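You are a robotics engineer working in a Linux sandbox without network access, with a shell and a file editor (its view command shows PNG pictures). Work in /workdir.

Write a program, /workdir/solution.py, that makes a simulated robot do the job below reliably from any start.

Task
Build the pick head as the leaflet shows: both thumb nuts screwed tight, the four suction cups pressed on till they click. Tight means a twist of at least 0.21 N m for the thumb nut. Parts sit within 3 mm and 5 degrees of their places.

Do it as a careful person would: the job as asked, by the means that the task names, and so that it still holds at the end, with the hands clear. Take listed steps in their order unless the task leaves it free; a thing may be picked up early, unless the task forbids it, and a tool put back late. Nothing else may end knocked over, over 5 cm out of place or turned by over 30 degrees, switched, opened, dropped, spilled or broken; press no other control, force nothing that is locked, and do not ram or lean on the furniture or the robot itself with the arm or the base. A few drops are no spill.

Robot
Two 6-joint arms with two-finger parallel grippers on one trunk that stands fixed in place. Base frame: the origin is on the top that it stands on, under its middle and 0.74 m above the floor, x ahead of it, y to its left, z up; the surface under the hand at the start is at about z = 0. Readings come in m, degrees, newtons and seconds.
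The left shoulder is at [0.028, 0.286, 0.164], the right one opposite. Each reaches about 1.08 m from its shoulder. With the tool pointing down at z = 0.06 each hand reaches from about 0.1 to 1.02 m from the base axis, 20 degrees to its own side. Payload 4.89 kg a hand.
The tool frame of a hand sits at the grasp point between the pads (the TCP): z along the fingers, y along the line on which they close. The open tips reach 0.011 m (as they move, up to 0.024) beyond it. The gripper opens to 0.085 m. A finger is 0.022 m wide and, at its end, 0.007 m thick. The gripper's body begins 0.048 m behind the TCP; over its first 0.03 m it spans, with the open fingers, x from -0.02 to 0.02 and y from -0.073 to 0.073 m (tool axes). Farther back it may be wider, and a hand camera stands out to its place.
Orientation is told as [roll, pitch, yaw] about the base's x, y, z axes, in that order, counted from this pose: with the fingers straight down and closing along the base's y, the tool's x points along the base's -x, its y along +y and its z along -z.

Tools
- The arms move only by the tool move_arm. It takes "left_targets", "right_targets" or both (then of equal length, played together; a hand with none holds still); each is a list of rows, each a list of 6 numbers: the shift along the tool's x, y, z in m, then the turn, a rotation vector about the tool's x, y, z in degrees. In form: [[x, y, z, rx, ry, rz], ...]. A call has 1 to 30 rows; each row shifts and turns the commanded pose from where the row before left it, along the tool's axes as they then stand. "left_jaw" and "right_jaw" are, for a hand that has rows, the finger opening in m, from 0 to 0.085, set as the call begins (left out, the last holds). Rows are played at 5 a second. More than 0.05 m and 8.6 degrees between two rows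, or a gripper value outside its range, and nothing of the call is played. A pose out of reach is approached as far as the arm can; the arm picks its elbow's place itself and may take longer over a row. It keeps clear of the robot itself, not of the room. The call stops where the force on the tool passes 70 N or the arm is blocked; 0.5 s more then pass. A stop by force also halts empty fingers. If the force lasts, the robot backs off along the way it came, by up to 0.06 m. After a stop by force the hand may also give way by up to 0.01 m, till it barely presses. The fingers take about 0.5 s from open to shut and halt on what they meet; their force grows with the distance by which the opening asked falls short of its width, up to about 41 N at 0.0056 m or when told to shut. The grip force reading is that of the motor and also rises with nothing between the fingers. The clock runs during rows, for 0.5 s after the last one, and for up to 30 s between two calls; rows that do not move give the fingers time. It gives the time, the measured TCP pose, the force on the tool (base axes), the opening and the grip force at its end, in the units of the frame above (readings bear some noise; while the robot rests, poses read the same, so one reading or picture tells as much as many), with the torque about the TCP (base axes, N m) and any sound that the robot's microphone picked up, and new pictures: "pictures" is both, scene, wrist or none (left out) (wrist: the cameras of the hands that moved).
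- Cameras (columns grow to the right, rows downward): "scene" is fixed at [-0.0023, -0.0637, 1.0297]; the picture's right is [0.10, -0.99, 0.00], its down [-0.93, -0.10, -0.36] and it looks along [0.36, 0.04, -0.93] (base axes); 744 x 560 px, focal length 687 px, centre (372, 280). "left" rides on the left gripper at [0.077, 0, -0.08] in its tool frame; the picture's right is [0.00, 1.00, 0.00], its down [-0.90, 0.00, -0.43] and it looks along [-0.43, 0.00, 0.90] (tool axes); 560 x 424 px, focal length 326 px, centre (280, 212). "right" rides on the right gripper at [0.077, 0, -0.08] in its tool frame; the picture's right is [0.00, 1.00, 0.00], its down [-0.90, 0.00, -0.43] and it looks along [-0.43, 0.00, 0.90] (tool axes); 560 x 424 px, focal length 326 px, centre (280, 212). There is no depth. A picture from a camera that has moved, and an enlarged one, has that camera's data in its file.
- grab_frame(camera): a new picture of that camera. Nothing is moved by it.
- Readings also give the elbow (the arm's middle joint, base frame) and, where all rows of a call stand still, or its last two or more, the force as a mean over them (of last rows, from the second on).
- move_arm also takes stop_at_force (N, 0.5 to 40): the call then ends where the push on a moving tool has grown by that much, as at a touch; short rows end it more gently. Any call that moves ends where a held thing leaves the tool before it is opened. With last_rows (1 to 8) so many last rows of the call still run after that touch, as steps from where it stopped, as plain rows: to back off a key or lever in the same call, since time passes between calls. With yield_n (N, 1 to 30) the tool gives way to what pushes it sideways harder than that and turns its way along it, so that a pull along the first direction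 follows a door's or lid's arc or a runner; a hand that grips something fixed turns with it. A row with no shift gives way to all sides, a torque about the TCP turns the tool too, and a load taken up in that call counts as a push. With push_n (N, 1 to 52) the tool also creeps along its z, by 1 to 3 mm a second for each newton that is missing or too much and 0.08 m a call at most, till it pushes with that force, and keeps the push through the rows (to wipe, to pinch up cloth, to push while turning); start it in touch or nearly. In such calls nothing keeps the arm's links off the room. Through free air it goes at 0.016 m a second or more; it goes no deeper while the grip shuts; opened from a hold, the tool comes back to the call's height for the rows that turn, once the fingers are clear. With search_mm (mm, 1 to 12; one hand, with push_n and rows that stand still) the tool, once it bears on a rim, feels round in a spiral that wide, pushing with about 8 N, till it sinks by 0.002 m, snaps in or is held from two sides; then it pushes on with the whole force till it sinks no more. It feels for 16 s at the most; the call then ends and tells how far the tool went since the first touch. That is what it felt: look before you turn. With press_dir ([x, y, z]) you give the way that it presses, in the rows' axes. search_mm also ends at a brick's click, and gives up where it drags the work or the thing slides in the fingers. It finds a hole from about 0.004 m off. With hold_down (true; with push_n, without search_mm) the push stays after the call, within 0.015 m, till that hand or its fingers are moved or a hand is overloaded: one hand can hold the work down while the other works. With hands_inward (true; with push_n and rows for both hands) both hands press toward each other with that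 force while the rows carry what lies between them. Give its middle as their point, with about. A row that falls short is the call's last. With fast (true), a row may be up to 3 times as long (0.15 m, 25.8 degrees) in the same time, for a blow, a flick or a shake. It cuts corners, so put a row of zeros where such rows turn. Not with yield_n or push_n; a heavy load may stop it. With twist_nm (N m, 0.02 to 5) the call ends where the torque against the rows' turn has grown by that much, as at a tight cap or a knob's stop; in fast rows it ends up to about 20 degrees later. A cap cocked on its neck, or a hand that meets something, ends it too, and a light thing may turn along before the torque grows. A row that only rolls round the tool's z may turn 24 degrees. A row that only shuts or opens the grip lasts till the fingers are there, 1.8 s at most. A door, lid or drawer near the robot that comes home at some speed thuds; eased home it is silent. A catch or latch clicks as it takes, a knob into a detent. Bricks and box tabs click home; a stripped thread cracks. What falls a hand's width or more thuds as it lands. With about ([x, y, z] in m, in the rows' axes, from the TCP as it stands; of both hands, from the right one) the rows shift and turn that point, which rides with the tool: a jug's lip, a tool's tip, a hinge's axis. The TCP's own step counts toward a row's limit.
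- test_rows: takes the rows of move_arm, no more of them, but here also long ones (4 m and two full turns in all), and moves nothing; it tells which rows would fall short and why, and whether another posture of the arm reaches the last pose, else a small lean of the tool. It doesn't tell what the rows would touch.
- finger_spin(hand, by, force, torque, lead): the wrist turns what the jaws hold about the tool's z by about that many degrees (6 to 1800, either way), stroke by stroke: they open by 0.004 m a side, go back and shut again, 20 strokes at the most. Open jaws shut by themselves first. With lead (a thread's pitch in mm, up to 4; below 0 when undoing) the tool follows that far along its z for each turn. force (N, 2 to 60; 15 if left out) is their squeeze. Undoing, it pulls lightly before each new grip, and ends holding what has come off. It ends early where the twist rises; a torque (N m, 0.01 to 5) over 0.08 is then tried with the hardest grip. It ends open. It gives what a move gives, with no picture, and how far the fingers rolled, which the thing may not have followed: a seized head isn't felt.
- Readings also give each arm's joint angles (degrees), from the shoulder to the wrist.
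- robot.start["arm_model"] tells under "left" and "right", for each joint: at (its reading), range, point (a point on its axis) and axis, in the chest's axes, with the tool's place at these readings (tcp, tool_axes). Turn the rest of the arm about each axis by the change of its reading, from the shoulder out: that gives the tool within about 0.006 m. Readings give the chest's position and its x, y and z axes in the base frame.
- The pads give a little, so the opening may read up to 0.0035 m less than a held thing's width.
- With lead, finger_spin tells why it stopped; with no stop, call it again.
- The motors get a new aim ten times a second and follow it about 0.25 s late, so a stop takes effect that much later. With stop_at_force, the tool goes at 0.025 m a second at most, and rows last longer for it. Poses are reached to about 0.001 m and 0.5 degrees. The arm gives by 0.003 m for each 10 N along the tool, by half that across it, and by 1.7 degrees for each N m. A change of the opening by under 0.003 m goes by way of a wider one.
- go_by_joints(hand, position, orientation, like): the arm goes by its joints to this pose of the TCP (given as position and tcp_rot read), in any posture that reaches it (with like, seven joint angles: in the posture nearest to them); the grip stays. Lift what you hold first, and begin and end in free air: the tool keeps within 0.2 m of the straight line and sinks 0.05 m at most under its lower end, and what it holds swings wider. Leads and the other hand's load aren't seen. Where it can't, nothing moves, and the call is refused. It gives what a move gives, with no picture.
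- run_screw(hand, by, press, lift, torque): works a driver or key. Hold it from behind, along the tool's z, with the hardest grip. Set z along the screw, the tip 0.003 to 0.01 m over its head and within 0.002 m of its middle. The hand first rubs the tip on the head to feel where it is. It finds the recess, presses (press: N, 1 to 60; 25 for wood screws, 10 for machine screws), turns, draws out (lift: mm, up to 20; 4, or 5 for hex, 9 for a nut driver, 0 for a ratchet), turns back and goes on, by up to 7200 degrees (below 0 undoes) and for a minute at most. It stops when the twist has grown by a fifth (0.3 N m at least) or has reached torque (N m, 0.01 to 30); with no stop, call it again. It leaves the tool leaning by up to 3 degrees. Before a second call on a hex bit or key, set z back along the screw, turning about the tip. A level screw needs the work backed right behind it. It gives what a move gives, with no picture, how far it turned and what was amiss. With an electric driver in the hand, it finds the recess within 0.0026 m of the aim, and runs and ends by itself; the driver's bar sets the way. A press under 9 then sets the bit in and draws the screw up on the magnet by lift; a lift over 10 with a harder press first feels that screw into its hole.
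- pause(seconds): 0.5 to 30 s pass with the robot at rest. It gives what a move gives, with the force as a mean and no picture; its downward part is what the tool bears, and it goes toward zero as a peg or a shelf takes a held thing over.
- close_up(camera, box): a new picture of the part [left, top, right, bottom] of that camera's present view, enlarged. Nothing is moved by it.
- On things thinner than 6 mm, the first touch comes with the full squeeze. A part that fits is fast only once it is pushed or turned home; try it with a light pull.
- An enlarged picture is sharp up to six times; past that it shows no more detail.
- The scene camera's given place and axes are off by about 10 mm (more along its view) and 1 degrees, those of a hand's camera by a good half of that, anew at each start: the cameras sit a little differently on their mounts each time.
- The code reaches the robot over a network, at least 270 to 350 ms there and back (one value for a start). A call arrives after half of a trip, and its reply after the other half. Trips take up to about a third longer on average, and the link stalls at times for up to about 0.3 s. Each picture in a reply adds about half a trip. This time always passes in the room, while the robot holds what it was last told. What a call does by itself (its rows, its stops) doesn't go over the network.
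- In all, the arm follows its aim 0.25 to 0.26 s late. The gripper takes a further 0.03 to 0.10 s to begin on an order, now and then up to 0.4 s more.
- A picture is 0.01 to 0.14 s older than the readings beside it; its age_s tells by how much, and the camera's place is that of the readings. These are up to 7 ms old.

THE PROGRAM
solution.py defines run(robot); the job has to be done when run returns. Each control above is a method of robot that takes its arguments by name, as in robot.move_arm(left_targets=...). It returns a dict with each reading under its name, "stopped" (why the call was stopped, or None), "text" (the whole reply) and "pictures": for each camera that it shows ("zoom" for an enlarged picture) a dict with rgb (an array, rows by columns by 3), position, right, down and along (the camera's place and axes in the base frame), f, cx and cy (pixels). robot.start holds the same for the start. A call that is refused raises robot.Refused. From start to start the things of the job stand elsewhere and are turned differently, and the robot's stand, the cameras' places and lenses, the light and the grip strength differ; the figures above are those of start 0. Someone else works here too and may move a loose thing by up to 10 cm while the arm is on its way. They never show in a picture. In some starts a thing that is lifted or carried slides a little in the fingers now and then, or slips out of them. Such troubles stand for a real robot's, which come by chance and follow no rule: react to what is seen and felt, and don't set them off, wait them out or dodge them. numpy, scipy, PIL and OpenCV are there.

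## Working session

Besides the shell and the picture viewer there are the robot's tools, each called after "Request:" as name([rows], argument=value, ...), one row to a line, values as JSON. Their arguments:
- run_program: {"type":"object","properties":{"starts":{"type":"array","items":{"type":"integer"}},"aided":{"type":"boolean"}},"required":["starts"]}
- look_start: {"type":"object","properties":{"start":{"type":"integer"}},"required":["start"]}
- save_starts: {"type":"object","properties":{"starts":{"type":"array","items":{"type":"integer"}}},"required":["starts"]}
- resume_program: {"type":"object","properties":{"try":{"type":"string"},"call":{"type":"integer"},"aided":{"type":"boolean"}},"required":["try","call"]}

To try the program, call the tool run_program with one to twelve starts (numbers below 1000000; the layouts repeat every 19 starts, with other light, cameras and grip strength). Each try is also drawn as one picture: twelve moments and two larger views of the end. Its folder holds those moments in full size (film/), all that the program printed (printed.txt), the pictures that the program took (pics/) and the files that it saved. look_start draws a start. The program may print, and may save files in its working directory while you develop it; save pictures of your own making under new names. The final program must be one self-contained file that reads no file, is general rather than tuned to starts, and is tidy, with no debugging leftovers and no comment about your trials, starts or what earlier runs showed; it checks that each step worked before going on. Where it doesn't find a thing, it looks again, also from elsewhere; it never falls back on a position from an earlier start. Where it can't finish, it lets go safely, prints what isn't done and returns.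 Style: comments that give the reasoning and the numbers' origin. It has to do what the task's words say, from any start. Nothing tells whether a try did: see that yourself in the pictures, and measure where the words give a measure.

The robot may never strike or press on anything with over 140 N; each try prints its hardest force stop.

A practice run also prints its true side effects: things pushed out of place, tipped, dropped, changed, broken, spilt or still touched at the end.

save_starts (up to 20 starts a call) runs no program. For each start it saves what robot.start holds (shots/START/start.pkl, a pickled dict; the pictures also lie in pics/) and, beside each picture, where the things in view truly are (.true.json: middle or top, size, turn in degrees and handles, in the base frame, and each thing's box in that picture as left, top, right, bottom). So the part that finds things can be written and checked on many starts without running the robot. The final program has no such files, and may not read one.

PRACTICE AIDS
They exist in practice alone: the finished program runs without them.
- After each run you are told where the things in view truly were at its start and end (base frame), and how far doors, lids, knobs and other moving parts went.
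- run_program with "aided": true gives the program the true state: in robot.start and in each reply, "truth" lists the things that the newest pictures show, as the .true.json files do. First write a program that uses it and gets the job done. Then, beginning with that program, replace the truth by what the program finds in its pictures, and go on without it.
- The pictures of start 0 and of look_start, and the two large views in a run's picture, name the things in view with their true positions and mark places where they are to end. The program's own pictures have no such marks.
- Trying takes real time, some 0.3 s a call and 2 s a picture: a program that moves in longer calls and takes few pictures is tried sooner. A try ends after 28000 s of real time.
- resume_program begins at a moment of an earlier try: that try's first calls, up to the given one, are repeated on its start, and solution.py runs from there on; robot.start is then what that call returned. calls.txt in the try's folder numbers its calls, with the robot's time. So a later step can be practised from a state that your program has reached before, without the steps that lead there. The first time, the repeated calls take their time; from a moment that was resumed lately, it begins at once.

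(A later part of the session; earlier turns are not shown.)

```bash
cd /workdir; cat dev/lg.sh; for s in 28 36 38 29; do echo == $s; grep -iE "finger_spin|torque asked|stopped|setback|blocked" runs/024_start$s/log.txt | cut -c1-220 | head -30; done
```

```text
#!/bin/bash
# lg.sh run from to : condensed log
awk -v a=${2:-0} -v b=${3:-99999} '{t=substr($0,2,7)+0} t>=a && t<=b' runs/$1/log.txt | grep -v -E "${4:-XXXX}" | sed -E 's/  +/ /g; s/move_arm //; s/stop_at_force/saf/; s/^\[ ?([0-9]+)\.[0-9] c[0-9]+\]/\1/; s/the commanded pose.*//' | cut -c1-${W:-170}
== 28
[ 228.0 c80]     move_arm r {'stop_at_force': 6} at [ 276.  -238.3   75. ] [0.1, -15.1, -44.7] op21.4 F[-0.1, -0.8, -1.2] T-0.02 stopped in row 3 (right hand): the force on the tool changed by as much as was asked; the c
[ 315.2 c132]     move_arm r {'stop_at_force': 6} at [ 281.1 -350.4   70.3] [0.0, 0.1, -59.6] op20.7 F[-0.7, 0.7, -0.8] T0.02 stopped in row 3 (right hand): the force on the tool changed by as much as was asked; the comm
[ 486.1 c236]     move_arm r {'stop_at_force': 6} at [ 285.9 -397.2   96.9] [0.1, -15.1, 165.3] op27.3 F[-0.1, 0.8, -0.9] T0.02 stopped in row 3 (right hand): the force on the tool changed by as much as was asked; the co
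[ 516.4 c254]     move_arm r {'stop_at_force': 6} at [ 280.  -194.7   89.9] [0.1, 0.0, -149.4] op27.6 F[1.0, -0.9, -0.4] T-0.01 stopped in row 4 (right hand): the force on the tool changed by as much as was asked; the co
[ 532.7 c264]     finger_spin r {'by': 1800, 'lead': 1.25, 'torque': 0.32} at [ 279.8 -395.    88. ] [0.4, -0.2, 175.5] op41.6 F[0.6, 0.1, -0.5] T0.01 fingers rolled: 770.0 strokes: 9
[ 597.4 c265]     finger_spin r {'by': 1800, 'lead': 1.25, 'torque': 0.32} at [ 277.8 -394.8   86.9] [0.5, -0.3, 175.3] op41.6 F[-0.1, -0.3, -0.1] T0.03 fingers rolled: 480.0 strokes: 8
[ 663.6 c266]     finger_spin r {'by': 1800, 'lead': 1.25, 'torque': 0.32} at [ 277.1 -395.    86.2] [0.3, -0.5, 174.6] op41.2 F[-0.6, -0.4, 0.4] T-0.01 fingers rolled: 480.0 strokes: 8
[ 727.4 c267]     finger_spin r {'by': 1800, 'lead': 1.25, 'torque': 0.32} at [ 277.4 -395.2   84.6] [-0.4, 0.1, 174.2] op41.8 F[-0.1, -0.6, 0.6] T0.0 fingers rolled: 480.0 strokes: 8
[ 791.9 c268]     finger_spin r {'by': 1800, 'lead': 1.25, 'torque': 0.32} at [ 277.2 -395.5   83.3] [-0.1, 0.6, -130.1] op41.8 F[1.0, 0.5, 0.5] T-0.03 fingers rolled: 242.0 strokes: 7 stopped: the twist at the wrist ros
[ 864.5 c277]     finger_spin r {'by': 1800, 'lead': 1.25, 'torque': 0.32} at [ 278.7 -195.4   90.7] [0.3, -1.0, -135.8] op41.8 F[0.7, 0.4, 0.3] T-0.03 fingers rolled: 1050.0 strokes: 7
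[ 926.5 c278]     finger_spin r {'by': 1800, 'lead': 1.25, 'torque': 0.32} at [ 276.7 -194.3   87.3] [-0.3, -0.5, -126.2] op41.8 F[-0.6, -0.7, -0.9] T-0.01 fingers rolled: 1070.0 strokes: 7
[ 993.5 c279]     finger_spin r {'by': 1800, 'lead': 1.25, 'torque': 0.32} at [ 277.  -194.8   87.1] [-0.3, 1.0, 17.5] op41.8 F[-0.1, 0.0, -0.5] T-0.02 fingers rolled: 183.0 strokes: 4 stopped: the twist at the wrist ros
[1112.3 c329]     move_arm r {'stop_at_force': 6} at [ 280.1 -310.   100.5] [0.0, -14.7, -119.2] op16.8 F[-0.6, 1.5, 0.3] T0.03 heard: snap stopped in row 4 (right hand): the force on the tool changed by as much as was a
[1142.9 c346]     move_arm r {'stop_at_force': 6} at [ 279.1 -237.4  100. ] [0.1, -15.0, -119.6] op16.4 F[-0.8, 0.0, 0.0] T0.03 heard: snap stopped in row 4 (right hand): the force on the tool changed by as much as was a
== 36
[ 157.2 c57]     move_arm l {'stop_at_force': 6} at [279.7  58.   73.4] [0.1, -0.2, 15.3] op21.8 F[0.9, -0.4, 0.5] T0.0 stopped in row 4 (left hand): the force on the tool changed by as much as was asked; the commanded p
[ 193.6 c76]     move_arm r {'stop_at_force': 6} at [279.5  24.3  70.3] [-0.2, -0.1, -60.0] op21.1 F[-1.2, 0.4, -0.1] T-0.02 stopped in row 3 (right hand): the force on the tool changed by as much as was asked; the comma
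[ 221.7 c94]     move_arm r {'stop_at_force': 6} at [281.4 -13.8  71.7] [0.2, -0.1, -44.9] op21.0 F[0.2, 0.2, -0.8] T-0.04 stopped in row 3 (right hand): the force on the tool changed by as much as was asked; the command
[ 244.8 c106] setback: the fingers didn't get the guide bush
[ 295.4 c128]     move_arm l {'stop_at_force': 6} at [281.8 -54.9  73. ] [-0.1, -15.0, 119.8] op21.9 F[0.6, -0.3, 0.1] T0.01 stopped in row 3 (left hand): the force on the tool changed by as much as was asked; the comman
[ 459.3 c218]     move_arm l {'stop_at_force': 6} at [281.3   5.   88.6] [0.1, 0.1, -90.1] op30.1 F[-0.5, 0.1, -1.6] T0.01 stopped in row 5 (left hand): the force on the tool changed by as much as was asked; the commande
[ 490.0 c236]     move_arm l {'stop_at_force': 6} at [279.5 -94.6  95.6] [0.3, 0.2, 0.0] op27.8 F[-0.2, -0.4, -0.5] T0.03 stopped in row 3 (left hand): the force on the tool changed by as much as was asked; the commanded
[ 539.3 c257]     move_arm r {'stop_at_force': 6} at [272.2 101.3  99.2] [-0.2, -30.2, 14.9] op27.5 F[0.0, 0.6, -0.2] T0.0 stopped in row 4 (right hand): the force on the tool changed by as much as was asked; the command
[ 554.9 c268]     finger_spin r {'by': 1800, 'lead': 1.25, 'torque': 0.32} at [279.5 -96.1  88.1] [-0.3, 0.3, -119.5] op41.0 F[0.5, 0.3, -0.1] T0.01 fingers rolled: 1050.0 strokes: 7
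[ 616.4 c269]     finger_spin r {'by': 1800, 'lead': 1.25, 'torque': 0.32} at [279.  -95.9  83.6] [0.2, 1.1, -119.7] op41.0 F[0.1, 0.5, -0.6] T-0.02 fingers rolled: 1080.0 strokes: 7
[ 685.1 c270]     finger_spin r {'by': 1800, 'lead': 1.25, 'torque': 0.32} at [278.3 -95.5  82.5] [-0.1, -1.4, 17.3] op41.0 F[0.3, -0.3, 0.0] T0.02 fingers rolled: 390.0 strokes: 5 stopped: the twist at the wrist rose to
[ 747.3 c279]     finger_spin r {'by': 1800, 'lead': 1.25, 'torque': 0.32} at [280.2 104.3  88. ] [-0.4, 0.3, -100.8] op42.2 F[0.2, -0.2, 0.2] T0.0 fingers rolled: 1060.0 strokes: 7
[ 808.1 c280]     finger_spin r {'by': 1800, 'lead': 1.25, 'torque': 0.32} at [279.  104.4  85.4] [0.3, 0.7, -101.3] op41.6 F[0.1, -0.1, 0.7] T-0.02 fingers rolled: 1080.0 strokes: 7
[ 877.2 c281]     finger_spin r {'by': 1800, 'lead': 1.25, 'torque': 0.32} at [278.3 104.8  83.6] [-0.3, -0.3, 80.9] op41.3 F[-1.5, 0.3, -0.3] T0.01 fingers rolled: 279.0 strokes: 7
[ 939.7 c282]     finger_spin r {'by': 1800, 'lead': 1.25, 'torque': 0.32} at [277.  104.5  80.6] [0.0, 0.4, 15.3] op41.3 F[0.1, -0.4, 0.8] T0.0 fingers rolled: 419.0 strokes: 10
[1012.8 c283]     finger_spin r {'by': 1800, 'lead': 1.25, 'torque': 0.23} at [276.8 104.5  80.5] [0.0, 0.5, 13.9] op41.3 F[-0.1, -0.2, 0.4] T0.01 fingers rolled: 1.0 strokes: 2 stopped: the twist at the wrist rose to th
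[1124.2 c335]     move_arm l {'stop_at_force': 6} at [279.5  23.7  98.2] [0.1, 0.1, -135.1] op16.3 F[-0.3, -0.7, 0.3] T-0.01 heard: snap stopped in row 4 (left hand): the force on the tool changed by as much as was asked
[1156.8 c352]     move_arm l {'stop_at_force': 6} at [287.   66.7 101.2] [-0.3, -29.9, -135.0] op16.2 F[0.3, -0.1, -0.9] T0.01 heard: snap stopped in row 4 (left hand): the force on the tool changed by as much as was ask
== 38
[ 205.1 c78]     move_arm r {'stop_at_force': 6} at [280.1 -76.8  73.2] [-0.2, -0.1, -60.1] op21.2 F[-0.4, 0.4, -0.2] T0.0 stopped in row 4 (right hand): the force on the tool changed by as much as was asked; the command
[ 419.7 c201]     move_arm r {'stop_at_force': 6} at [280.  -93.8  88.8] [0.0, 0.0, -90.3] op30.3 F[0.9, -0.1, -1.2] T0.03 stopped in row 5 (right hand): the force on the tool changed by as much as was asked; the command
[ 449.9 c219]     move_arm r {'stop_at_force': 6} at [ 284.2 -192.5   91.3] [-0.1, -15.0, -150.2] op27.0 F[0.0, 0.5, 1.0] T-0.03 stopped in row 3 (right hand): the force on the tool changed by as much as was asked; the c
[ 494.5 c246]     finger_spin r {'by': 1800, 'lead': 1.25, 'torque': 0.32} at [ 279.3 -195.    89. ] [0.2, 0.0, -135.3] op42.1 F[0.2, -0.3, 0.3] T0.03 fingers rolled: 1050.0 strokes: 7
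[ 555.4 c247]     finger_spin r {'by': 1800, 'lead': 1.25, 'torque': 0.32} at [ 277.3 -195.7   84.9] [-0.6, -0.5, -135.6] op41.5 F[0.8, 0.1, -0.4] T0.0 fingers rolled: 1080.0 strokes: 7
[ 625.0 c248]     finger_spin r {'by': 1800, 'lead': 1.25, 'torque': 0.32} at [ 276.5 -195.5   84.9] [0.3, 0.6, 43.2] op42.3 F[0.2, 0.1, 0.4] T0.0 fingers rolled: 41.0 strokes: 2 stopped: the twist at the wrist rose to t
[ 659.3 c257]     finger_spin r {'by': 1800, 'lead': 1.25, 'torque': 0.32} at [279.4   4.6  90. ] [-0.4, 0.1, -106.9] op41.8 F[0.1, 0.4, -0.1] T-0.01 fingers rolled: 1050.0 strokes: 7
[ 719.3 c258]     finger_spin r {'by': 1800, 'lead': 1.25, 'torque': 0.32} at [277.9   3.7  86.2] [0.5, 0.4, -107.3] op41.3 F[-0.1, 0.3, -0.2] T0.01 fingers rolled: 1080.0 strokes: 7
[ 787.7 c259]     finger_spin r {'by': 1800, 'lead': 1.25, 'torque': 0.32} at [277.7   3.9  86.1] [-0.5, -0.4, 75.9] op41.3 F[-0.1, -0.2, -0.9] T-0.01 fingers rolled: 42.0 strokes: 2 stopped: the twist at the wrist rose 
[ 832.6 c275]     move_arm r {'stop_at_force': 6} at [277.4 -42.   98.9] [-0.1, -0.1, 44.3] op16.7 F[0.0, 0.5, 0.7] T-0.02 heard: snap stopped in row 4 (right hand): the force on the tool changed by as much as was asked;
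[ 886.9 c309]     move_arm r {'stop_at_force': 6} at [ 278.  -111.1  105.6] [0.1, 0.2, 44.1] op16.6 F[-0.2, -0.5, 0.7] T0.0 stopped in row 4 (right hand): the force on the tool changed by as much as was asked; the comman
[ 888.5 c310]     move_arm r {'stop_at_force': 12} at [ 278.1 -112.2  105.3] [-0.3, -0.2, 44.6] op16.6 F[-0.4, 0.5, -0.5] T-0.01 stopped in row 2 (right hand): the force on the tool changed by as much as was asked; the c
[ 890.0 c311]     move_arm r {'push_n': 12, 'search_mm': 3} at [ 277.9 -112.5   99.3] [-0.3, 0.1, 44.6] op16.6 F[0.5, -0.4, 1.2] T0.0 the right tool went since the first touch: [0.0003, 0.0003, -0.0007] heard: snap stopp
[ 917.9 c328]     move_arm r {'stop_at_force': 6} at [276.6 -77.7  99.2] [0.0, -0.1, -45.8] op16.4 F[-0.4, -0.5, -0.1] T-0.03 heard: snap stopped in row 4 (right hand): the force on the tool changed by as much as was ask
== 29
[ 500.3 c247]     move_arm l {'stop_at_force': 6} at [284.4 -97.4  91.9] [0.1, -15.0, 150.1] op27.7 F[0.0, 0.5, -0.5] T-0.01 stopped in row 3 (left hand): the force on the tool changed by as much as was asked; the comman
[ 527.4 c264]     move_arm l {'stop_at_force': 6} at [279.8 104.8  89.5] [0.0, -0.4, 165.3] op27.0 F[-0.8, 1.2, -2.4] T0.0 stopped in row 4 (left hand): the force on the tool changed by as much as was asked; the commande
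[ 545.7 c274]     finger_spin l {'by': 1800, 'lead': 1.25, 'torque': 0.32} at [279.2 -95.   87.8] [-0.2, 0.9, 160.1] op41.3 F[0.0, -0.9, -0.9] T0.0 fingers rolled: 1040.0 strokes: 7
[ 606.4 c275]     finger_spin l {'by': 1800, 'lead': 1.25, 'torque': 0.32} at [278.6 -94.7  83.7] [0.6, 1.0, 159.8] op41.3 F[0.1, 0.4, 0.0] T0.02 fingers rolled: 1080.0 strokes: 7
[ 676.0 c276]     finger_spin l {'by': 1800, 'lead': 1.25, 'torque': 0.32} at [279.8 -95.3  83. ] [-0.5, -0.8, -11.9] op41.5 F[0.3, -0.2, 0.1] T-0.01 fingers rolled: 41.0 strokes: 2 stopped: the twist at the wrist rose t
[ 710.2 c285]     finger_spin l {'by': 1800, 'lead': 1.25, 'torque': 0.32} at [278.5 105.   87.9] [-0.3, 0.7, 170.1] op41.9 F[-0.3, 0.3, 0.0] T0.02 fingers rolled: 1060.0 strokes: 7
[ 771.3 c286]     finger_spin l {'by': 1800, 'lead': 1.25, 'torque': 0.32} at [277.6 105.5  83.4] [0.3, 1.1, 169.4] op41.9 F[-0.1, 0.0, 0.7] T0.01 fingers rolled: 1080.0 strokes: 7
[ 840.7 c287]     finger_spin l {'by': 1800, 'lead': 1.25, 'torque': 0.32} at [277.1 105.7  83. ] [-0.4, -1.3, -1.7] op42.5 F[-0.2, 0.6, 0.5] T0.01 fingers rolled: 47.0 strokes: 2 stopped: the twist at the wrist rose to 
[ 886.5 c303]     move_arm l {'stop_at_force': 6} at [278.3  59.4  99.7] [-0.1, 0.0, -14.3] op16.5 F[-0.1, 0.0, -0.2] T-0.03 heard: snap stopped in row 4 (left hand): the force on the tool changed by as much as was asked
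[ 913.8 c320]     move_arm l {'stop_at_force': 6} at [277.8 -12.6  99. ] [-0.1, 0.0, -29.4] op16.6 F[0.5, -0.8, 0.8] T0.0 heard: snap stopped in row 4 (left hand): the force on the tool changed by as much as was asked; t
[ 946.6 c337]     move_arm l {'stop_at_force': 6} at [281.2 -43.4 100. ] [-0.1, -15.0, -119.3] op16.5 F[-1.0, 0.6, 0.2] T-0.04 heard: snap stopped in row 4 (left hand): the force on the tool changed by as much as was ask
[ 975.0 c354]     move_arm l {'stop_at_force': 6} at [276.5  28.4  99.5] [0.1, -15.0, -74.5] op16.5 F[0.1, 0.1, 0.2] T0.0 heard: snap stopped in row 4 (left hand): the force on the tool changed by as much as was asked; t
```

View /workdir/runs/024_start36/film.png

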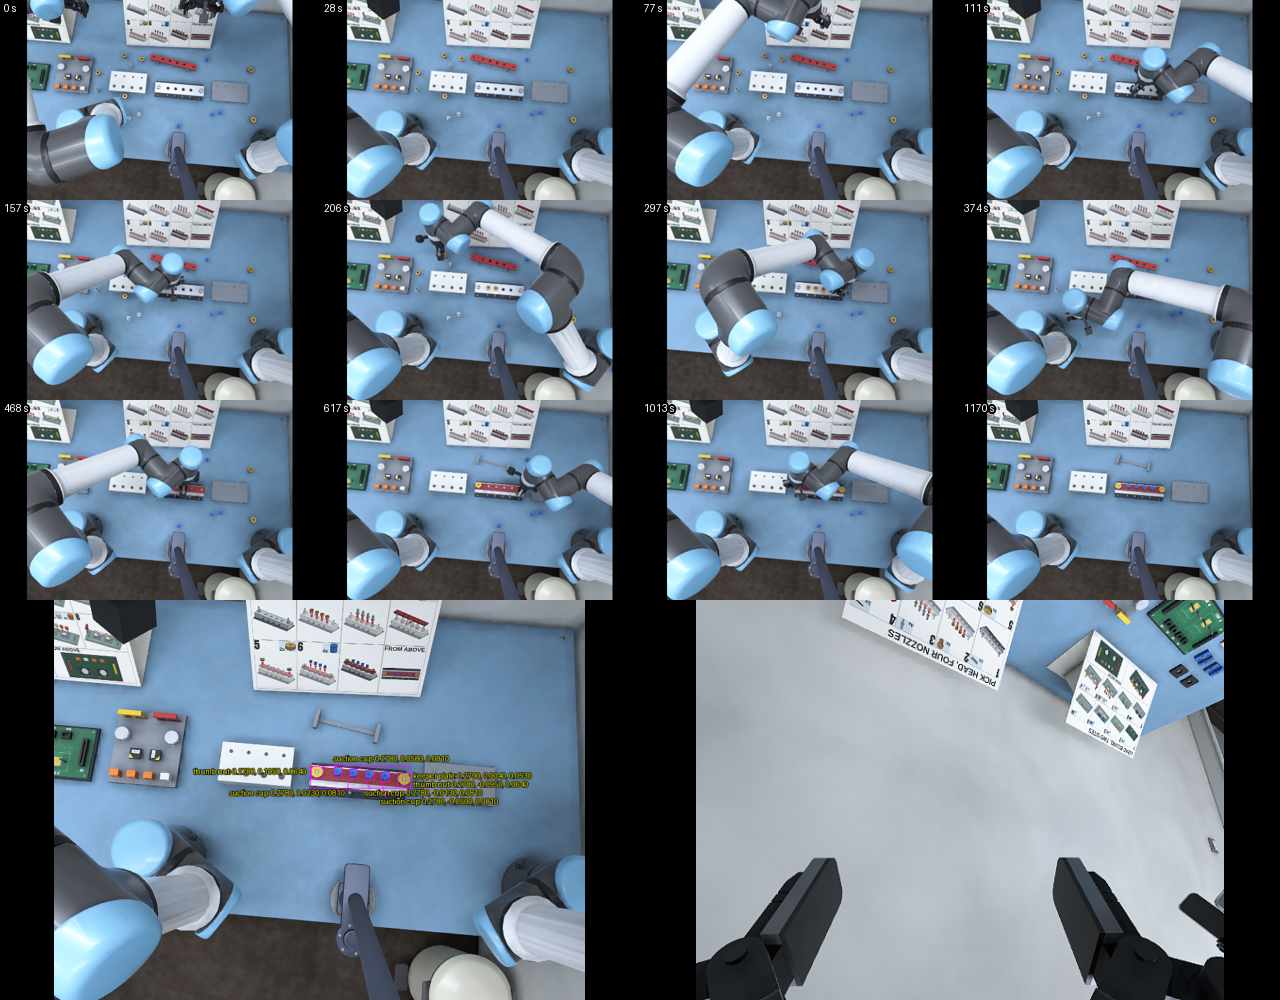

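```bash
cd /workdir && W=200 dev/lg.sh 024_start36 222 275; grep finger_spin runs/024_start*/log.txt | grep stopped | sed -E 's/.*start([0-9]+).*torque.: ([0-9.]+).*fingers rolled/\1 \2/' | cut -c1-260
```

```text
223 r {'saf': 12} at [280.9 -13.8 61.8] [0.0, 0.0, -45.0] op21.0 F[2.6, 0.1, 0.2] T0.0
228 #17 sight_on_body/track_body body [279.8 4.7 35.5] t0.0 d[-0.3 0.2] 0.0 L0.95 
228 #18 seat bush [279.7 -13.3 31.1] t0.2 L0.95 
228 pick bush [329.6 400.6 13.4] t0.0 right [331. 396. 39.] lean15 jaw34 f8 w22 gf2
236 #19 _rck/recheck bush [330.1 401.1 13.4] t0.0 d[0.5 0.5] -0.0 L0.92 
239 r {'saf': 6} at [331.3 397.5 37.2] [0.0, -14.9, 112.4] op34.2 F[0.1, -0.4, 0.2] T-0.03
243 r {'right_jaw': 0.0} at [331.3 397.5 37.3] [0.0, -14.9, 112.4] op0.1 F[0.3, 0.0, -0.1] T0.02
244 setback: the fingers didn't get the guide bush
244 recover
247 review [330. 401. 13.]
265 #20 review bush [330.1 401.1 13.4] t0.0 d[0. 0.] 0.0 L0.00 NO
265 spot_parts
265 spot bush [257. 362.7 13.4] t0.0 L0.92
265 pick bush [257. 362.7 13.4] t0.0 left [258. 358. 39.] lean15 jaw34 f6 w22 gf2
28 0.32: 242.0 strokes: 7 stopped: the twist at the wrist rose to the torque asked for
28 0.32: 183.0 strokes: 4 stopped: the twist at the wrist rose to the torque asked for
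29 0.32: 41.0 strokes: 2 stopped: the twist at the wrist rose to the torque asked for
29 0.32: 47.0 strokes: 2 stopped: the twist at the wrist rose to the torque asked for
36 0.32: 390.0 strokes: 5 stopped: the twist at the wrist rose to the torque asked for
36 0.23: 1.0 strokes: 2 stopped: the twist at the wrist rose to the torque asked for
38 0.32: 41.0 strokes: 2 stopped: the twist at the wrist rose to the torque asked for
38 0.32: 42.0 strokes: 2 stopped: the twist at the wrist rose to the torque asked for
```

```bash
cd /workdir && cat src/10_base.py src/20_shapes.py
```

```text
"""Builds the four-nozzle pick head in the leaflet's order.

Four guide bushes go into the body's bores, four stems into the bushes, the
keeper plate over stems and studs, two thumb nuts onto the studs (screwed
tight) and four suction cups onto the stems (pressed till they click).

Everything is found with the two hand cameras, by matching the edges of shape
models. The cameras are first calibrated on the body. Each part is looked at
just before it is gripped, measured in the fingers before it is fitted, and
looked at again afterwards. Lengths are in metres, except in the shape tables
(millimetres); a pose is a 4 x 4 matrix in the base frame.
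"""
import contextlib
import copy
import functools
import itertools
import math
import re
from dataclasses import dataclass, replace

import cv2
import numpy as np
from scipy import fft, linalg, ndimage
from scipy.spatial.transform import Rotation

MM = 0.001
X, Y, UP = np.eye(3)


class Setback(Exception):
    """One attempt went wrong; looking again and retrying may help."""


class OutOfReach(Setback):
    """An arm can't get where it was meant to."""


class GiveUp(Exception):
    """The job can't be carried on."""


# ------------------------------------------------------------------ geometry

def first(pair):
    return pair[0]


def unit(v):
    return v / np.maximum(np.linalg.norm(v, axis=-1, keepdims=True), 1e-12)


def frame(rotation=np.eye(3), place=(0, 0, 0)):
    pose = np.eye(4)
    pose[:3, :3], pose[:3, 3] = rotation, place
    return pose


def turn(axis, degrees):
    return Rotation.from_rotvec(unit(np.asarray(axis, float)) * math.radians(degrees)).as_matrix()


def rotvec(rotation):
    return Rotation.from_matrix(rotation).as_rotvec()


def align(a, b):
    """The smallest rotation that takes direction a to direction b."""
    normal = np.cross(a, b)
    return turn(normal if normal.any() else np.cross(a, (0.6, 0.8, 0)), angle(a, b))


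def angle(a, b):
    return math.degrees(math.acos(np.clip(unit(a) @ unit(b), -1, 1)))


def shifted(pose, shift):
    moved = pose.copy()
    moved[..., :3, 3] += shift
    return moved


def nudged(pose, step):
    """The pose moved by step = (shift, rotation vector about its own origin)."""
    return frame(Rotation.from_rotvec(step[3:]).as_matrix() @ pose[:3, :3], pose[:3, 3] + step[:3])


def difference(pose, reference):
    """The step that nudges the reference onto the pose."""
    return np.r_[pose[:3, 3] - reference[:3, 3], rotvec(pose[:3, :3] @ reference[:3, :3].T)]


def carry(pose, points):
    """Points given in a frame (or a stack of frames), in the frame's parent."""
    return np.asarray(points) @ np.swapaxes(pose[..., :3, :3], -1, -2) + (
        pose[:3, 3] if pose.ndim == 2 else pose[..., None, :3, 3])


def chain(a, b, radius, count):
    """Spheres (x, y, z, radius) from a to b; the ends may be stacks of points."""
    share = np.linspace(0, 1, count)[:, None]
    centres = np.asarray(a, float)[..., None, :] * (1 - share) + np.asarray(b, float)[..., None, :] * share
    return np.concatenate([centres, np.full(centres.shape[:-1] + (1,), radius)], -1)


def carry_spheres(pose, spheres):
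    centres = carry(pose, spheres[:, :3])
    return np.concatenate([centres, np.broadcast_to(spheres[:, 3:], centres.shape[:-1] + (1,))], -1)


def sphere_gap(a, b):
    """Smallest gap between two (stacks of) sets of spheres."""
    squares = ((a[..., :, None, :3] ** 2).sum(-1) + (b[..., None, :, :3] ** 2).sum(-1)
               - 2 * a[..., :3] @ np.swapaxes(b[..., :3], -1, -2))
    return (np.sqrt(abs(squares)) - a[..., :, None, 3] - b[..., None, :, 3]).min((-1, -2))


def grid(*axes):
    return np.array(list(itertools.product(*axes)), float)


def span(reach, step):
    """Values from -reach to reach, with 0 among them."""
    count = int(round(reach / step))
    return np.arange(-count, count + 1) * step


# -------------------------------------------------------------------- shapes
# Sizes were measured in enlarged pictures. A shape's origin is under its middle.
# An edge is a row of marks: each a point and a second one a little way along the edge.

def ring(radius, z, x=0.0, spacing=1.5):
    count = max(4, round(2 * math.pi * radius / spacing))
    at = np.linspace(0, 2 * math.pi, count, endpoint=False)[:, None] + [0, 0.02]
    return np.stack([x + radius * np.cos(at), radius * np.sin(at), z + 0 * at], -1) * MM


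def line(a, b, spacing=1.5):
    count = max(1, round(math.dist(a, b) / spacing))
    share = ((np.arange(count)[:, None] + [0.45, 0.55]) / count)[..., None]
    return (np.multiply(a, 1 - share) + np.multiply(b, share)) * MM


def rectangle(length, width, z):
    corners = [(x * length / 2, y * width / 2, z) for x, y in ((1, 1), (-1, 1), (-1, -1), (1, -1))]
    return np.vstack([line(corners[i - 1], corners[i], 5) for i in range(4)])


def box(length, width, bottom, top, x=0):
    return x, 0, length / 2, width / 2, 0, bottom, top


def cylinder(radius, bottom, top, x=0, y=0):
    return x, y, 0, 0, radius, bottom, top


class Shape:
    """A union of boxes and cylinders, with the edges that show from above."""

    def __init__(self, name, solids, edges=()):
        self.name, self.solids, self.marks = name, np.array(solids) * MM, np.vstack(edges) if edges else None
        x, y, half_length, half_width, radius, _, top = self.solids.T
        self.height, self.deck = top.max(), top[0]  # other things may stand on the first solid
        self.girth = (np.hypot(abs(x) + half_length, abs(y) + half_width) + radius).max()
        self.radius = math.hypot(self.girth, self.height / 2)
        # Coarse spheres round the shape, for when it is carried.
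        breadth = (half_width + radius).max()
        end = np.array([half_length.max(), 0, max(self.height / 2 - breadth / 2, 0)])
        self.spheres = chain(UP * self.height / 2 - end, UP * self.height / 2 + end, 1.15 * breadth, 11)

    def edges(self, eye):
        return self.marks

    def distance(self, points):
        x, y, half_length, half_width, radius, bottom, top = self.solids.T[..., None].astype(np.float32)
        px, py, pz = points.reshape(-1, 3).T.astype(np.float32, order="C")

        def outside(a, b):
            return np.sqrt(np.maximum(a, 0) ** 2 + np.maximum(b, 0) ** 2) + np.minimum(np.maximum(a, b), 0)

        sideways = outside(abs(px - x) - half_length, abs(py - y) - half_width) - radius
        return outside(sideways, np.maximum(bottom - pz, pz - top)).min(0).reshape(points.shape[:-1])

    def corners(self, margin=0.0):
        """For each solid, points that span it."""
        at = np.radians(np.arange(15, 360, 30))
        x, y, half_length, half_width, radius, bottom, top = self.solids.T[..., None]
        px = x + np.sign(np.cos(at)) * half_length + (radius + margin) * np.cos(at)
        py = y + np.sign(np.sin(at)) * half_width + (radius + margin) * np.sin(at)
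        return np.concatenate([np.stack([px, py, z + 0 * px], -1) for z in (bottom, top)], 1)


class Turned(Shape):
    """A part made by turning a profile (z, radius) about z; rings are further circular edges."""

    def __init__(self, name, profile, rings):
        steps = [(z0, z1, max(r0, r1)) for (z0, r0), (z1, r1) in itertools.pairwise(profile) if z1 > z0]
        super().__init__(name, [cylinder(r, z0, z1) for z0, z1, r in steps])
        self.profile = np.array(profile, float)
        self.shoulder = self.profile[self.profile[:, 1].argmax(), 0] * MM  # where it hangs when sunk in a hole
        self.rings = np.vstack([ring(r, z) for z, r in [*profile, *rings]])

    def edges(self, eye):
        """The edges hardly change with the eye's place, so they are kept per 3 degrees and 25 % of range."""
        toward = eye - UP * self.height / 2
        seen = self._edges_from(round(angle(toward, UP) / 3) * 3, round(math.log(np.linalg.norm(toward), 1.25)))
        return seen @ turn(UP, math.degrees(math.atan2(eye[1], eye[0]))).T

    @functools.cache
    def _edges_from(self, zenith, log_range):
        eye = (turn(Y, zenith) @ UP * 1.25 ** log_range + UP * self.height / 2) / MM
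        marks = [self.rings]
        for (z0, r0), (z1, r1) in itertools.pairwise(self.profile):
            # Each conical stretch has two outlines, where the sight lines graze it.
            cos = (r0 + (r1 - r0) * (eye[2] - z0) / (z1 - z0)) / max(eye[0], 1e-6) if z1 > z0 else 2
            if abs(cos) < 1:
                for sin in (math.sqrt(1 - cos ** 2), -math.sqrt(1 - cos ** 2)):
                    marks.append(line((r0 * cos, r0 * sin, z0), (r1 * cos, r1 * sin, z1)))
        marks = np.vstack(marks)
        start = marks[:, :1] / MM
        rays = start + unit(eye - start) * np.geomspace(0.5, 60, 40)[:, None]
        inside = np.hypot(rays[..., 0], rays[..., 1]) + 0.1 < np.interp(rays[..., 2], *self.profile.T, 0, 0)
        return marks[~inside.any(1)].astype(np.float32)


BORES, STUDS = (-54, -18, 18, 54), (-100, 100)  # along the body
BODY = Shape("body",
             [box(230, 50, 0, 36), box(230, 78, 0, 6), box(120, 78, 0, 26),  # block, foot, air fittings
              *(cylinder(r, 36, top, x) for x in STUDS for r, top in ((9, 49), (4, 71)))],
             [rectangle(230, 50, 36), *(ring(7, 36, x, 3) for x in BORES), *(ring(9, 49, x, 3) for x in STUDS),
              *(line((-115, y, 6), (115, y, 6), 6) for y in (-39, 39))])
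RACK = Shape("nozzle rack", [box(172, 96, 0, 32)], [rectangle(172, 96, 32)])
BOARD = Shape("peg board",  # its pegs may be along either side
              [box(172, 96, 0, 10), *(cylinder(2, 10, 16, x, y) for x in (-63, -21, 21, 63) for y in (-26, 26))],
              [rectangle(172, 96, 10)])
REST = Shape("plate rest", [box(164, 12, 0, 14), box(12, 50, 0, 14, -76), box(12, 50, 0, 14, 76)])
PLATE = Shape("keeper plate", [box(230, 30, 0, 8)],
              [rectangle(230, 30, 8), *(ring(6.5, 8, x, 3) for x in BORES), *(ring(4.5, 8, x, 3) for x in STUDS)])
BUSH = Turned("guide bush", [(0, 5.75), (1.5, 6.95), (18, 6.95), (18, 10.95), (26.9, 10.8)],
              [(27, 5.25), (26, 4.2), (0, 4.2)])
STEM = Turned("nozzle stem", [(0, 2.9), (1.3, 3.95), (25, 3.95), (25, 8.95), (28, 8.95), (28, 5.95), (51.6, 5.75),
                              (51.6, 2.35), (57.2, 2.35), (58.5, 1.6)], [(58.5, 0.8)])
NUT = Turned("thumb nut", [(0, 8.5), (4, 8.5), (4, 13.8), (14, 13.8)], [(14, 4.4), (0, 4.4)])
CUP = Turned("suction cup", [(0, 7.7), (8.6, 7.9), (10.3, 6.5), (12, 8.4), (14, 6.5), (17.8, 9.1)],
             [(14.6, 1), (0, 2.7)])
KINDS = ((BUSH, NUT), (CUP,), (STEM,))  # the small parts by colour: brass, blue, steel
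SMALL = sum(KINDS, ())


@dataclass(eq=False)
class Thing:
    shape: Shape
    pose: np.ndarray

    @property
    def middle(self):
        return self.pose[:3, 3] + self.axis * (self.shape.height / 2)

    @property
    def axis(self):
        return self.pose[:3, 2]

    def local(self, points):
        return (points - self.pose[:3, 3]) @ self.pose[:3, :3]

    def distance(self, points):
        return self.shape.distance(self.local(points))

    def corners(self, margin=0.0):
        return carry(self.pose, self.shape.corners(margin))

    def flipped(self):
        return Thing(self.shape, self.pose @ frame(turn(X, 180), UP * self.shape.height))


@dataclass(frozen=True)
class Step:
    """One picture of the leaflet. Its heights are those of the part's bottom above the bench."""
    shape: Shape
    places: tuple  # along the body, in mm
    entry: float  # where the part first meets what it goes into or onto
    home: float  # where it comes to rest
    short: float  # let go this much higher it spares the fingertips and slides the rest; a cup is pushed past
    bands: tuple  # where it can be gripped, as (from, to, width) in mm; the first band serves to fit it
    lie: float = 90  # its tilt when it lies on its side, by its profile and its centre of mass


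STEPS = (Step(BUSH, BORES, entry=0.036, home=0.018, short=0.008, bands=((18, 27, 22), (2, 18, 14)), lie=78),
         Step(STEM, BORES, entry=0.045, home=0.020, short=0.004, bands=((28, 52, 12), (2, 25, 8)), lie=98),
         Step(PLATE, (0,), entry=0.0785, home=0.049, short=0.0, bands=((0, 8, 30),)),
         Step(NUT, STUDS, entry=0.071, home=0.064, short=0.0, bands=((4, 14, 27.6),)),
         Step(CUP, BORES, entry=0.0785, home=0.072, short=-0.002, bands=((0, 18, 18),), lie=86))
STEP_OF = {step.shape: step for step in STEPS}
```

```bash
cd /workdir && cat src/30_arm.py src/50_bench.py
```

```text
# ------------------------------------------------------------ the robot's shape

FINGERS_DOWN = np.diag([-1.0, 1.0, -1.0])  # the tool's axes when its angles read zero
# The hand camera's nominal place; its axes are the picture's right, down and along.
CAMERA = frame(turn(Y, -25.5) @ turn(UP, 90), (0.077, 0, -0.08))
WIDE_OPEN = 0.085
PAD_HALF_WIDTH = 0.011
FINGER = Shape("finger", [box(23, 14, -50, 0.5)])  # its end, a little oversize, from the tip backward


def tool_axes(roll, pitch, yaw):
    return Rotation.from_euler("xyz", [roll, pitch, yaw], degrees=True).as_matrix() @ FINGERS_DOWN


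def tip_reach(jaw):
    """How far the tips lie beyond the TCP: they swing on 57 mm links, 11 mm out when open."""
    return math.sqrt(0.05715 ** 2 - (jaw / 2 - 0.0049) ** 2) - 0.0323


def palm_spheres(jaw):
    """The gripper without its fingers' ends, in the tool frame; after the data sheet and side views of it."""
    tip, half = tip_reach(jaw), jaw / 2
    parts = [chain((0, 0, -0.065), (0, 0, -0.085), 0.024, 2),
             chain((0, 0, -0.115), (0, 0, -0.145), 0.040, 2),
             chain((0.05, 0, -0.120), (0.083, 0, -0.105), 0.024, 2),  # camera on its stalk
             chain((-0.042, 0, -0.100), (-0.042, 0, -0.115), 0.021, 2)]  # connector box
    for side in (-1, 1):
        knuckle = (0, side * (0.047 + jaw / 10), -0.072)
        parts += [chain((0, side * (half + 0.010), tip - 0.050), knuckle, 0.015, 5),
                  chain((0, side * (half + 0.004), tip - 0.058), (0, side * 0.015, -0.066), 0.020, 3),
                  chain(knuckle, (0, side * 0.025, -0.088), 0.018, 3)]
    return np.vstack(parts)


@functools.cache
def hand_spheres(jaw):
    """The whole gripper, coarsely, for free travel."""
    tip, middle = tip_reach(jaw), jaw / 2 + 0.006
    return np.vstack([palm_spheres(jaw),
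                      *(chain((0, y, tip - 0.008), (0, y, tip - 0.04), 0.013, 4) for y in (-middle, middle))])


def jaw_for(width, margin):
    """The opening with which to come down over a part that may be off by the margin."""
    return width + 2 * (margin + 0.002)


@functools.cache
def grip_spheres(width, jaw):
    """The room that the gripper needs to shut on a part from that opening; the fingers as exact points."""
    tip, wide = tip_reach(width), PAD_HALF_WIDTH
    pads = grid(np.linspace(-wide, wide, 7), np.outer([-1, 1], [width / 2 + 0.002, jaw / 2 + 0.007]).flat,
                tip - np.array([0, 4, 9, 15, 22, 30, 38]) * MM)
    backs = grid(np.linspace(-wide + 0.002, wide - 0.002, 5), [-jaw / 2 - 0.0135, jaw / 2 + 0.0135],
                 tip - np.array([7, 12, 18, 26, 34, 42]) * MM)
    points = np.vstack([pads, backs])
    return np.vstack([palm_spheres(jaw), np.c_[points, np.zeros(len(points))]])


# The robot's own mast between the arms: foot, bracket and pole.
MAST = np.vstack([chain((0, 0, 0.01), (0, 0, 0.05), 0.05, 2),
                  chain((-0.04, 0, 0.115), (0.035, 0, 0.115), 0.032, 3),
                  chain((0, 0, 0.14), (0, 0, 0.86), 0.02, 25)])


class Linkage:
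    """Kinematics of one arm, elbow up. The left arm is the right one's mirror image."""

    # Link lengths, as the distances between the axes in robot.start["arm_model"].
    UPPER, FORE, ASIDE, WRIST, HAND = 0.425, 0.392, 0.134, 0.100, 0.242

    def __init__(self, name, start):
        model = start["arm_model"][name]
        self.side = 1 if name == "right" else -1
        self.base = np.add(model["point"][0], start["chest position"])
        self.limits = np.radians(np.delete(model["range"], 2, axis=0))  # the third entry is no joint

    def _plane(self, swing):
        cos, sin, zero = np.cos(swing), np.sin(swing), np.zeros_like(swing)
        return np.stack([cos, self.side * sin, zero], -1), np.stack([-sin, self.side * cos, zero], -1)

    def _skeleton(self, q):
        out, across = self._plane(q[..., 0])
        lift, bend, tip, sway = (q[..., i, None] for i in range(1, 5))
        elbow = self.base + self.UPPER * (np.sin(lift) * out + np.cos(lift) * UP)
        wrist = elbow + self.FORE * (np.sin(lift + bend) * out + np.cos(lift + bend) * UP)
        lean = lift + bend - tip
        link = np.cos(lean) * out - np.sin(lean) * UP
        z = np.cos(sway) * across - np.sin(sway) * (np.sin(lean) * out + np.cos(lean) * UP)
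        return across, elbow, wrist, link, z

    def forward(self, q):
        across, _, wrist, link, z = self._skeleton(q)
        x = -np.cos(q[..., 5:]) * link - self.side * np.sin(q[..., 5:]) * np.cross(z, link)
        place = wrist + self.ASIDE * across + self.WRIST * link + self.HAND * z
        pose = np.zeros(q.shape[:-1] + (4, 4))
        pose[..., :3, :], pose[..., 3, 3] = np.stack([x, np.cross(z, x), z, place], -1), 1
        return pose

    def inverse(self, pose, spare=0.03):
        """Joint angles for (a stack of) tool poses, and whether the arm can take them with so many radians to spare."""
        x, z = pose[..., :3, 0], pose[..., :3, 2]
        centre = pose[..., :3, 3] - self.HAND * z - self.base
        radius = np.hypot(centre[..., 0], centre[..., 1])
        swing = (np.arctan2(self.side * centre[..., 1], centre[..., 0])
                 - np.arcsin(self.ASIDE / np.maximum(radius, self.ASIDE)))
        out, across = self._plane(swing)
        sway = np.arccos(np.clip((z * across).sum(-1), -1, 1))
        lean = np.arctan2(-(z * out).sum(-1), -z[..., 2])
        link = np.cos(lean)[..., None] * out - np.sin(lean)[..., None] * UP
        wrist = centre - self.WRIST * link
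        ahead, above = (wrist * out).sum(-1), wrist[..., 2]
        cos_bend = (ahead ** 2 + above ** 2 - self.UPPER ** 2 - self.FORE ** 2) / (2 * self.UPPER * self.FORE)
        bend = np.arccos(np.clip(cos_bend, -1, 1))
        lift = np.arctan2(ahead, above) - np.arctan2(self.FORE * np.sin(bend),
                                                     self.UPPER + self.FORE * np.cos(bend))
        roll = self.side * np.arctan2(-(x * np.cross(z, link)).sum(-1), -(x * link).sum(-1))
        q = np.stack([swing, lift, bend, lift + bend - lean, sway, roll], -1)
        # The last three terms keep clear of the singular postures of shoulder, elbow and wrist.
        able = (((q > self.limits[:, 0] + spare) & (q < self.limits[:, 1] - spare)).all(-1)
                & (radius > self.ASIDE * (1.08 + spare)) & (bend > 0.22 + spare) & (np.sin(sway) > 0.27 + spare))
        return q, able

    def spheres(self, q):
        """The links as spheres: (pedestal and upper arm, elbow and forearm, wrist)."""
        across, elbow, wrist, link, z = self._skeleton(q)
        base = np.broadcast_to(self.base, across.shape)
        corner = wrist + self.ASIDE * across
        centre = corner + self.WRIST * link
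        root = [chain(base - 0.15 * UP, base - 0.12 * UP, 0.072, 2),
                chain(base - 0.08 * UP, base + 0.01 * UP, 0.062, 3),
                chain(base + 0.04 * across, base + 0.15 * across, 0.062, 4),
                chain(base + 0.138 * across, elbow + 0.138 * across, 0.055, 12)]
        fore = [chain(elbow + 0.02 * across, elbow + 0.15 * across, 0.06, 4),
                chain(elbow + 0.007 * across, wrist + 0.007 * across, 0.043, 12)]
        hand = [chain(wrist - 0.005 * across, corner, 0.042, 5),
                chain(corner - 0.015 * link, centre, 0.042, 4),
                chain(centre - 0.02 * z, centre + 0.08 * z, 0.042, 4)]
        return [np.concatenate(links, -2) for links in (root, fore, hand)]

    def all_spheres(self, q, jaw):
        return np.concatenate([*self.spheres(q), carry_spheres(self.forward(q), hand_spheres(jaw))], -2)

    def own_gap(self, q, jaw):
        """How far the moving links stay from this arm's other links and from the mast."""
        root, fore, wrist = self.spheres(q)
        gripper = carry_spheres(self.forward(q), hand_spheres(jaw))
        hand = np.concatenate([wrist, gripper], -2)
        return np.min([sphere_gap(hand, root), sphere_gap(gripper, fore),
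                       sphere_gap(np.concatenate([root, fore, hand], -2), MAST)], axis=0)


# ------------------------------------------------------------------ the bench

class Ground:
    """A height map of whatever stands about besides the known things: leaflets, walls, others' work.

    It starts out full and is carved away: a point is free if some view saw bare bench behind it.
    """

    CELL, CORNER, SIZE = 0.004, np.array([-0.12, -1.0]), (230, 475)
    # The second last level lies just above the leaflets; the last one stands for walls.
    LEVELS = np.array([6, 12, 20, 30, 42, 56, 75, 100, 130, 165, 200, 240, 280, 9999]) * MM

    def __init__(self, shoulders):
        self.points = np.moveaxis(np.indices(self.SIZE), 0, -1) * self.CELL + self.CORNER
        x, y = np.moveaxis(self.points, -1, 0)
        self.height = np.where((x < 0.6) & (abs(y) < 0.5), *self.LEVELS[-2:])  # no wall comes nearer the robot
        # The robot hides its own feet, and nothing tall can stand where its shoulders swing.
        for radius, height in ((0.22, self.LEVELS[6]), (0.1, 0)):
            for shoulder in shoulders:
                self.height[np.hypot(x - shoulder[0], y - shoulder[1]) < radius] = height
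        self.height[np.hypot(x, y) < 0.075] = 0
        self.measure()

    def carve(self, views, known):
        for view in views:
            bare = cv2.morphologyEx(np.uint8(abs(view.tint()) < 0.15), cv2.MORPH_OPEN, np.ones((3, 3)))
            cover = view.cover(known, 0.002)  # a known thing hides only what is lower than itself
            floor = np.where(view.clear, np.where(np.isnan(cover), np.where(bare, 0, np.inf), cover), np.inf)
            for level in self.LEVELS[:-1]:
                cells = np.nonzero(self.height > level)
                points = np.c_[self.points[cells], np.full(len(cells[0]), level)]
                free = sample(floor, view.project(points), np.inf) <= level
                self.height[cells[0][free], cells[1][free]] = level
        self.erase(known)

    def erase(self, known):
        own = np.zeros(self.SIZE, np.uint8)
        for thing in known:
            for solid in thing.corners(0.005):
                cells = np.rint((solid[:, :2] - self.CORNER) / self.CELL).astype(np.int32)
                cv2.fillConvexPoly(own, cv2.convexHull(cells[:, ::-1].copy()), 1)
        self.height[own > 0] = 0
        self.measure()

    def measure(self):
        """For each level, how far aside the nearest cell lies that is higher."""
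        # Views from the front can't carve the air before a leaflet's face. The leaflets lean back by
        # 28 degrees and all else is low, so short of the walls a slope of 20 degrees bounds the heights.
        row = np.arange(self.SIZE[0])[:, None]
        behind = (row - np.maximum.accumulate(row * (self.height <= self.LEVELS[0]))) * self.CELL
        bound = np.maximum(behind / math.tan(math.radians(20)), self.LEVELS[6])
        height = np.where(self.height < self.LEVELS[-1], np.minimum(self.height, bound), self.height)
        cells = [cv2.distanceTransform(np.uint8(height <= level), cv2.DIST_L2, 5) for level in self.LEVELS[:-1]]
        self.aside = (np.clip(cells, 0.5, 100) - 0.5) * self.CELL
        # A wall may run along either side, also behind the shoulders, where the elbows swing and no camera
        # sees. It is taken to stand where the bare bench ends, less 15 mm for the elbow's coarse model.
        bare = self.points[0, (self.height <= self.LEVELS[0]).sum(0) > 8, 1]
        self.sides = bare.min() + 0.015, bare.max() - 0.015

    def aside_of(self, points):
        i, j = np.clip(np.rint((points[:, :2] - self.CORNER) / self.CELL).astype(int), 0, np.subtract(self.SIZE, 1)).T
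        return self.aside[:, i, j]

    def distance(self, points):
        above = np.maximum(points[:, 2] - self.LEVELS[1:, None], 0)
        return np.min([np.sqrt((self.aside_of(points) ** 2 + above ** 2).min(0)), points[:, 2],
                       points[:, 1] - self.sides[0], self.sides[1] - points[:, 1]], axis=0)


class Bench:
    """All that is known about the workplace."""

    def __init__(self, shoulders):
        self.ground = Ground(shoulders)
        self.body = None
        self.fixtures = []  # rack, peg board and plate rest
        self.loose = []  # the job's parts that lie about
        self.fitted = []  # the parts on the body, posed in its frame

    def assembly(self):
        if self.body is None:
            return []
        return [self.body, *(Thing(part.shape, self.body.pose @ part.pose) for part in self.fitted)]

    def things(self, but=None):
        return [thing for thing in self.assembly() + self.fixtures + self.loose if thing is not but]

    def free_seats(self, step):
        """The step's places that are still empty, as poses in the body's frame."""
        taken = [part.pose[0, 3] for part in self.fitted if part.shape is step.shape]
        return [frame(place=(x * MM, 0, step.home)) for x in step.places if x * MM not in taken]

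    def record(self, part):
        """Notes a part that was just seen: as fitted if it sits in a free seat, else as loose."""
        for seat in self.free_seats(STEP_OF[part.shape]):
            off = self.body.local(part.pose[:3, 3]) - seat[:3, 3]
            # A little tighter than the task's 3 mm and 5 degrees. Only a nut can be deeper, by its thread's 7 mm.
            if math.hypot(*off[:2]) < 0.0025 and -0.009 < off[2] < 0.002 and angle(part.axis, UP) < 4:
                self.fitted.append(Thing(part.shape, seat))
                return
        # It is nothing new if it lies within a known part of its kind, or is a stud, which looks like a stem.
        alike = [thing for thing in self.things() if thing.shape is part.shape] + [self.body] * (part.shape is STEM)
        if all(thing.distance(part.middle) > 0 for thing in alike):
            self.loose.append(part)

    def is_on_body(self, part):
        x, y, z = abs(self.body.local(part.middle))
        return x < 0.115 and y < 0.025 and z > BODY.deck - 0.01

    def missing(self, shapes):
        """Those kinds of which not all parts are accounted for."""
        known = [part.shape for part in self.loose + self.fitted]
        return [shape for shape in shapes if known.count(shape) < len(STEP_OF[shape].places)]

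    def floors(self, shape, place):
        """The heights at which an upright part may stand near there: on the bench, or on or sunk in a tray."""
        heights = {0.0}
        for tray in [self.body, *self.fixtures]:
            if tray.distance(np.r_[place[:2], tray.shape.deck / 2]) < 0.02:
                heights |= {tray.shape.deck, max(tray.shape.deck - shape.shoulder, 0)}
        return sorted(heights)

    def room(self, spots):
        """How far the nearest thing is from each of these spots on the bench."""
        return np.min([self.ground.aside_of(spots)[0], *(thing.distance(spots) for thing in self.things())], axis=0)

    def gap(self, spheres, but=None):
        """The least gap between (each of a stack of) sets of spheres and all that is on the bench; exact if small."""
        centres, radii = spheres[..., :3].reshape(-1, 3), spheres[..., 3].ravel()
        gaps = self.ground.distance(centres) - radii
        low = np.flatnonzero(centres[:, 2] - radii < 0.115)  # no known thing is over 0.09 m high
        x, y, reach = centres[low, 0], centres[low, 1], radii[low] + 0.02
        for thing in self.things(but):
            middle = thing.middle
            near = low[np.maximum(abs(x - middle[0]), abs(y - middle[1])) < reach + thing.shape.radius]
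            if len(near):
                gaps[near] = np.minimum(gaps[near], thing.distance(centres[near]) - radii[near])
        return gaps.reshape(spheres.shape[:-1]).min(-1)
```

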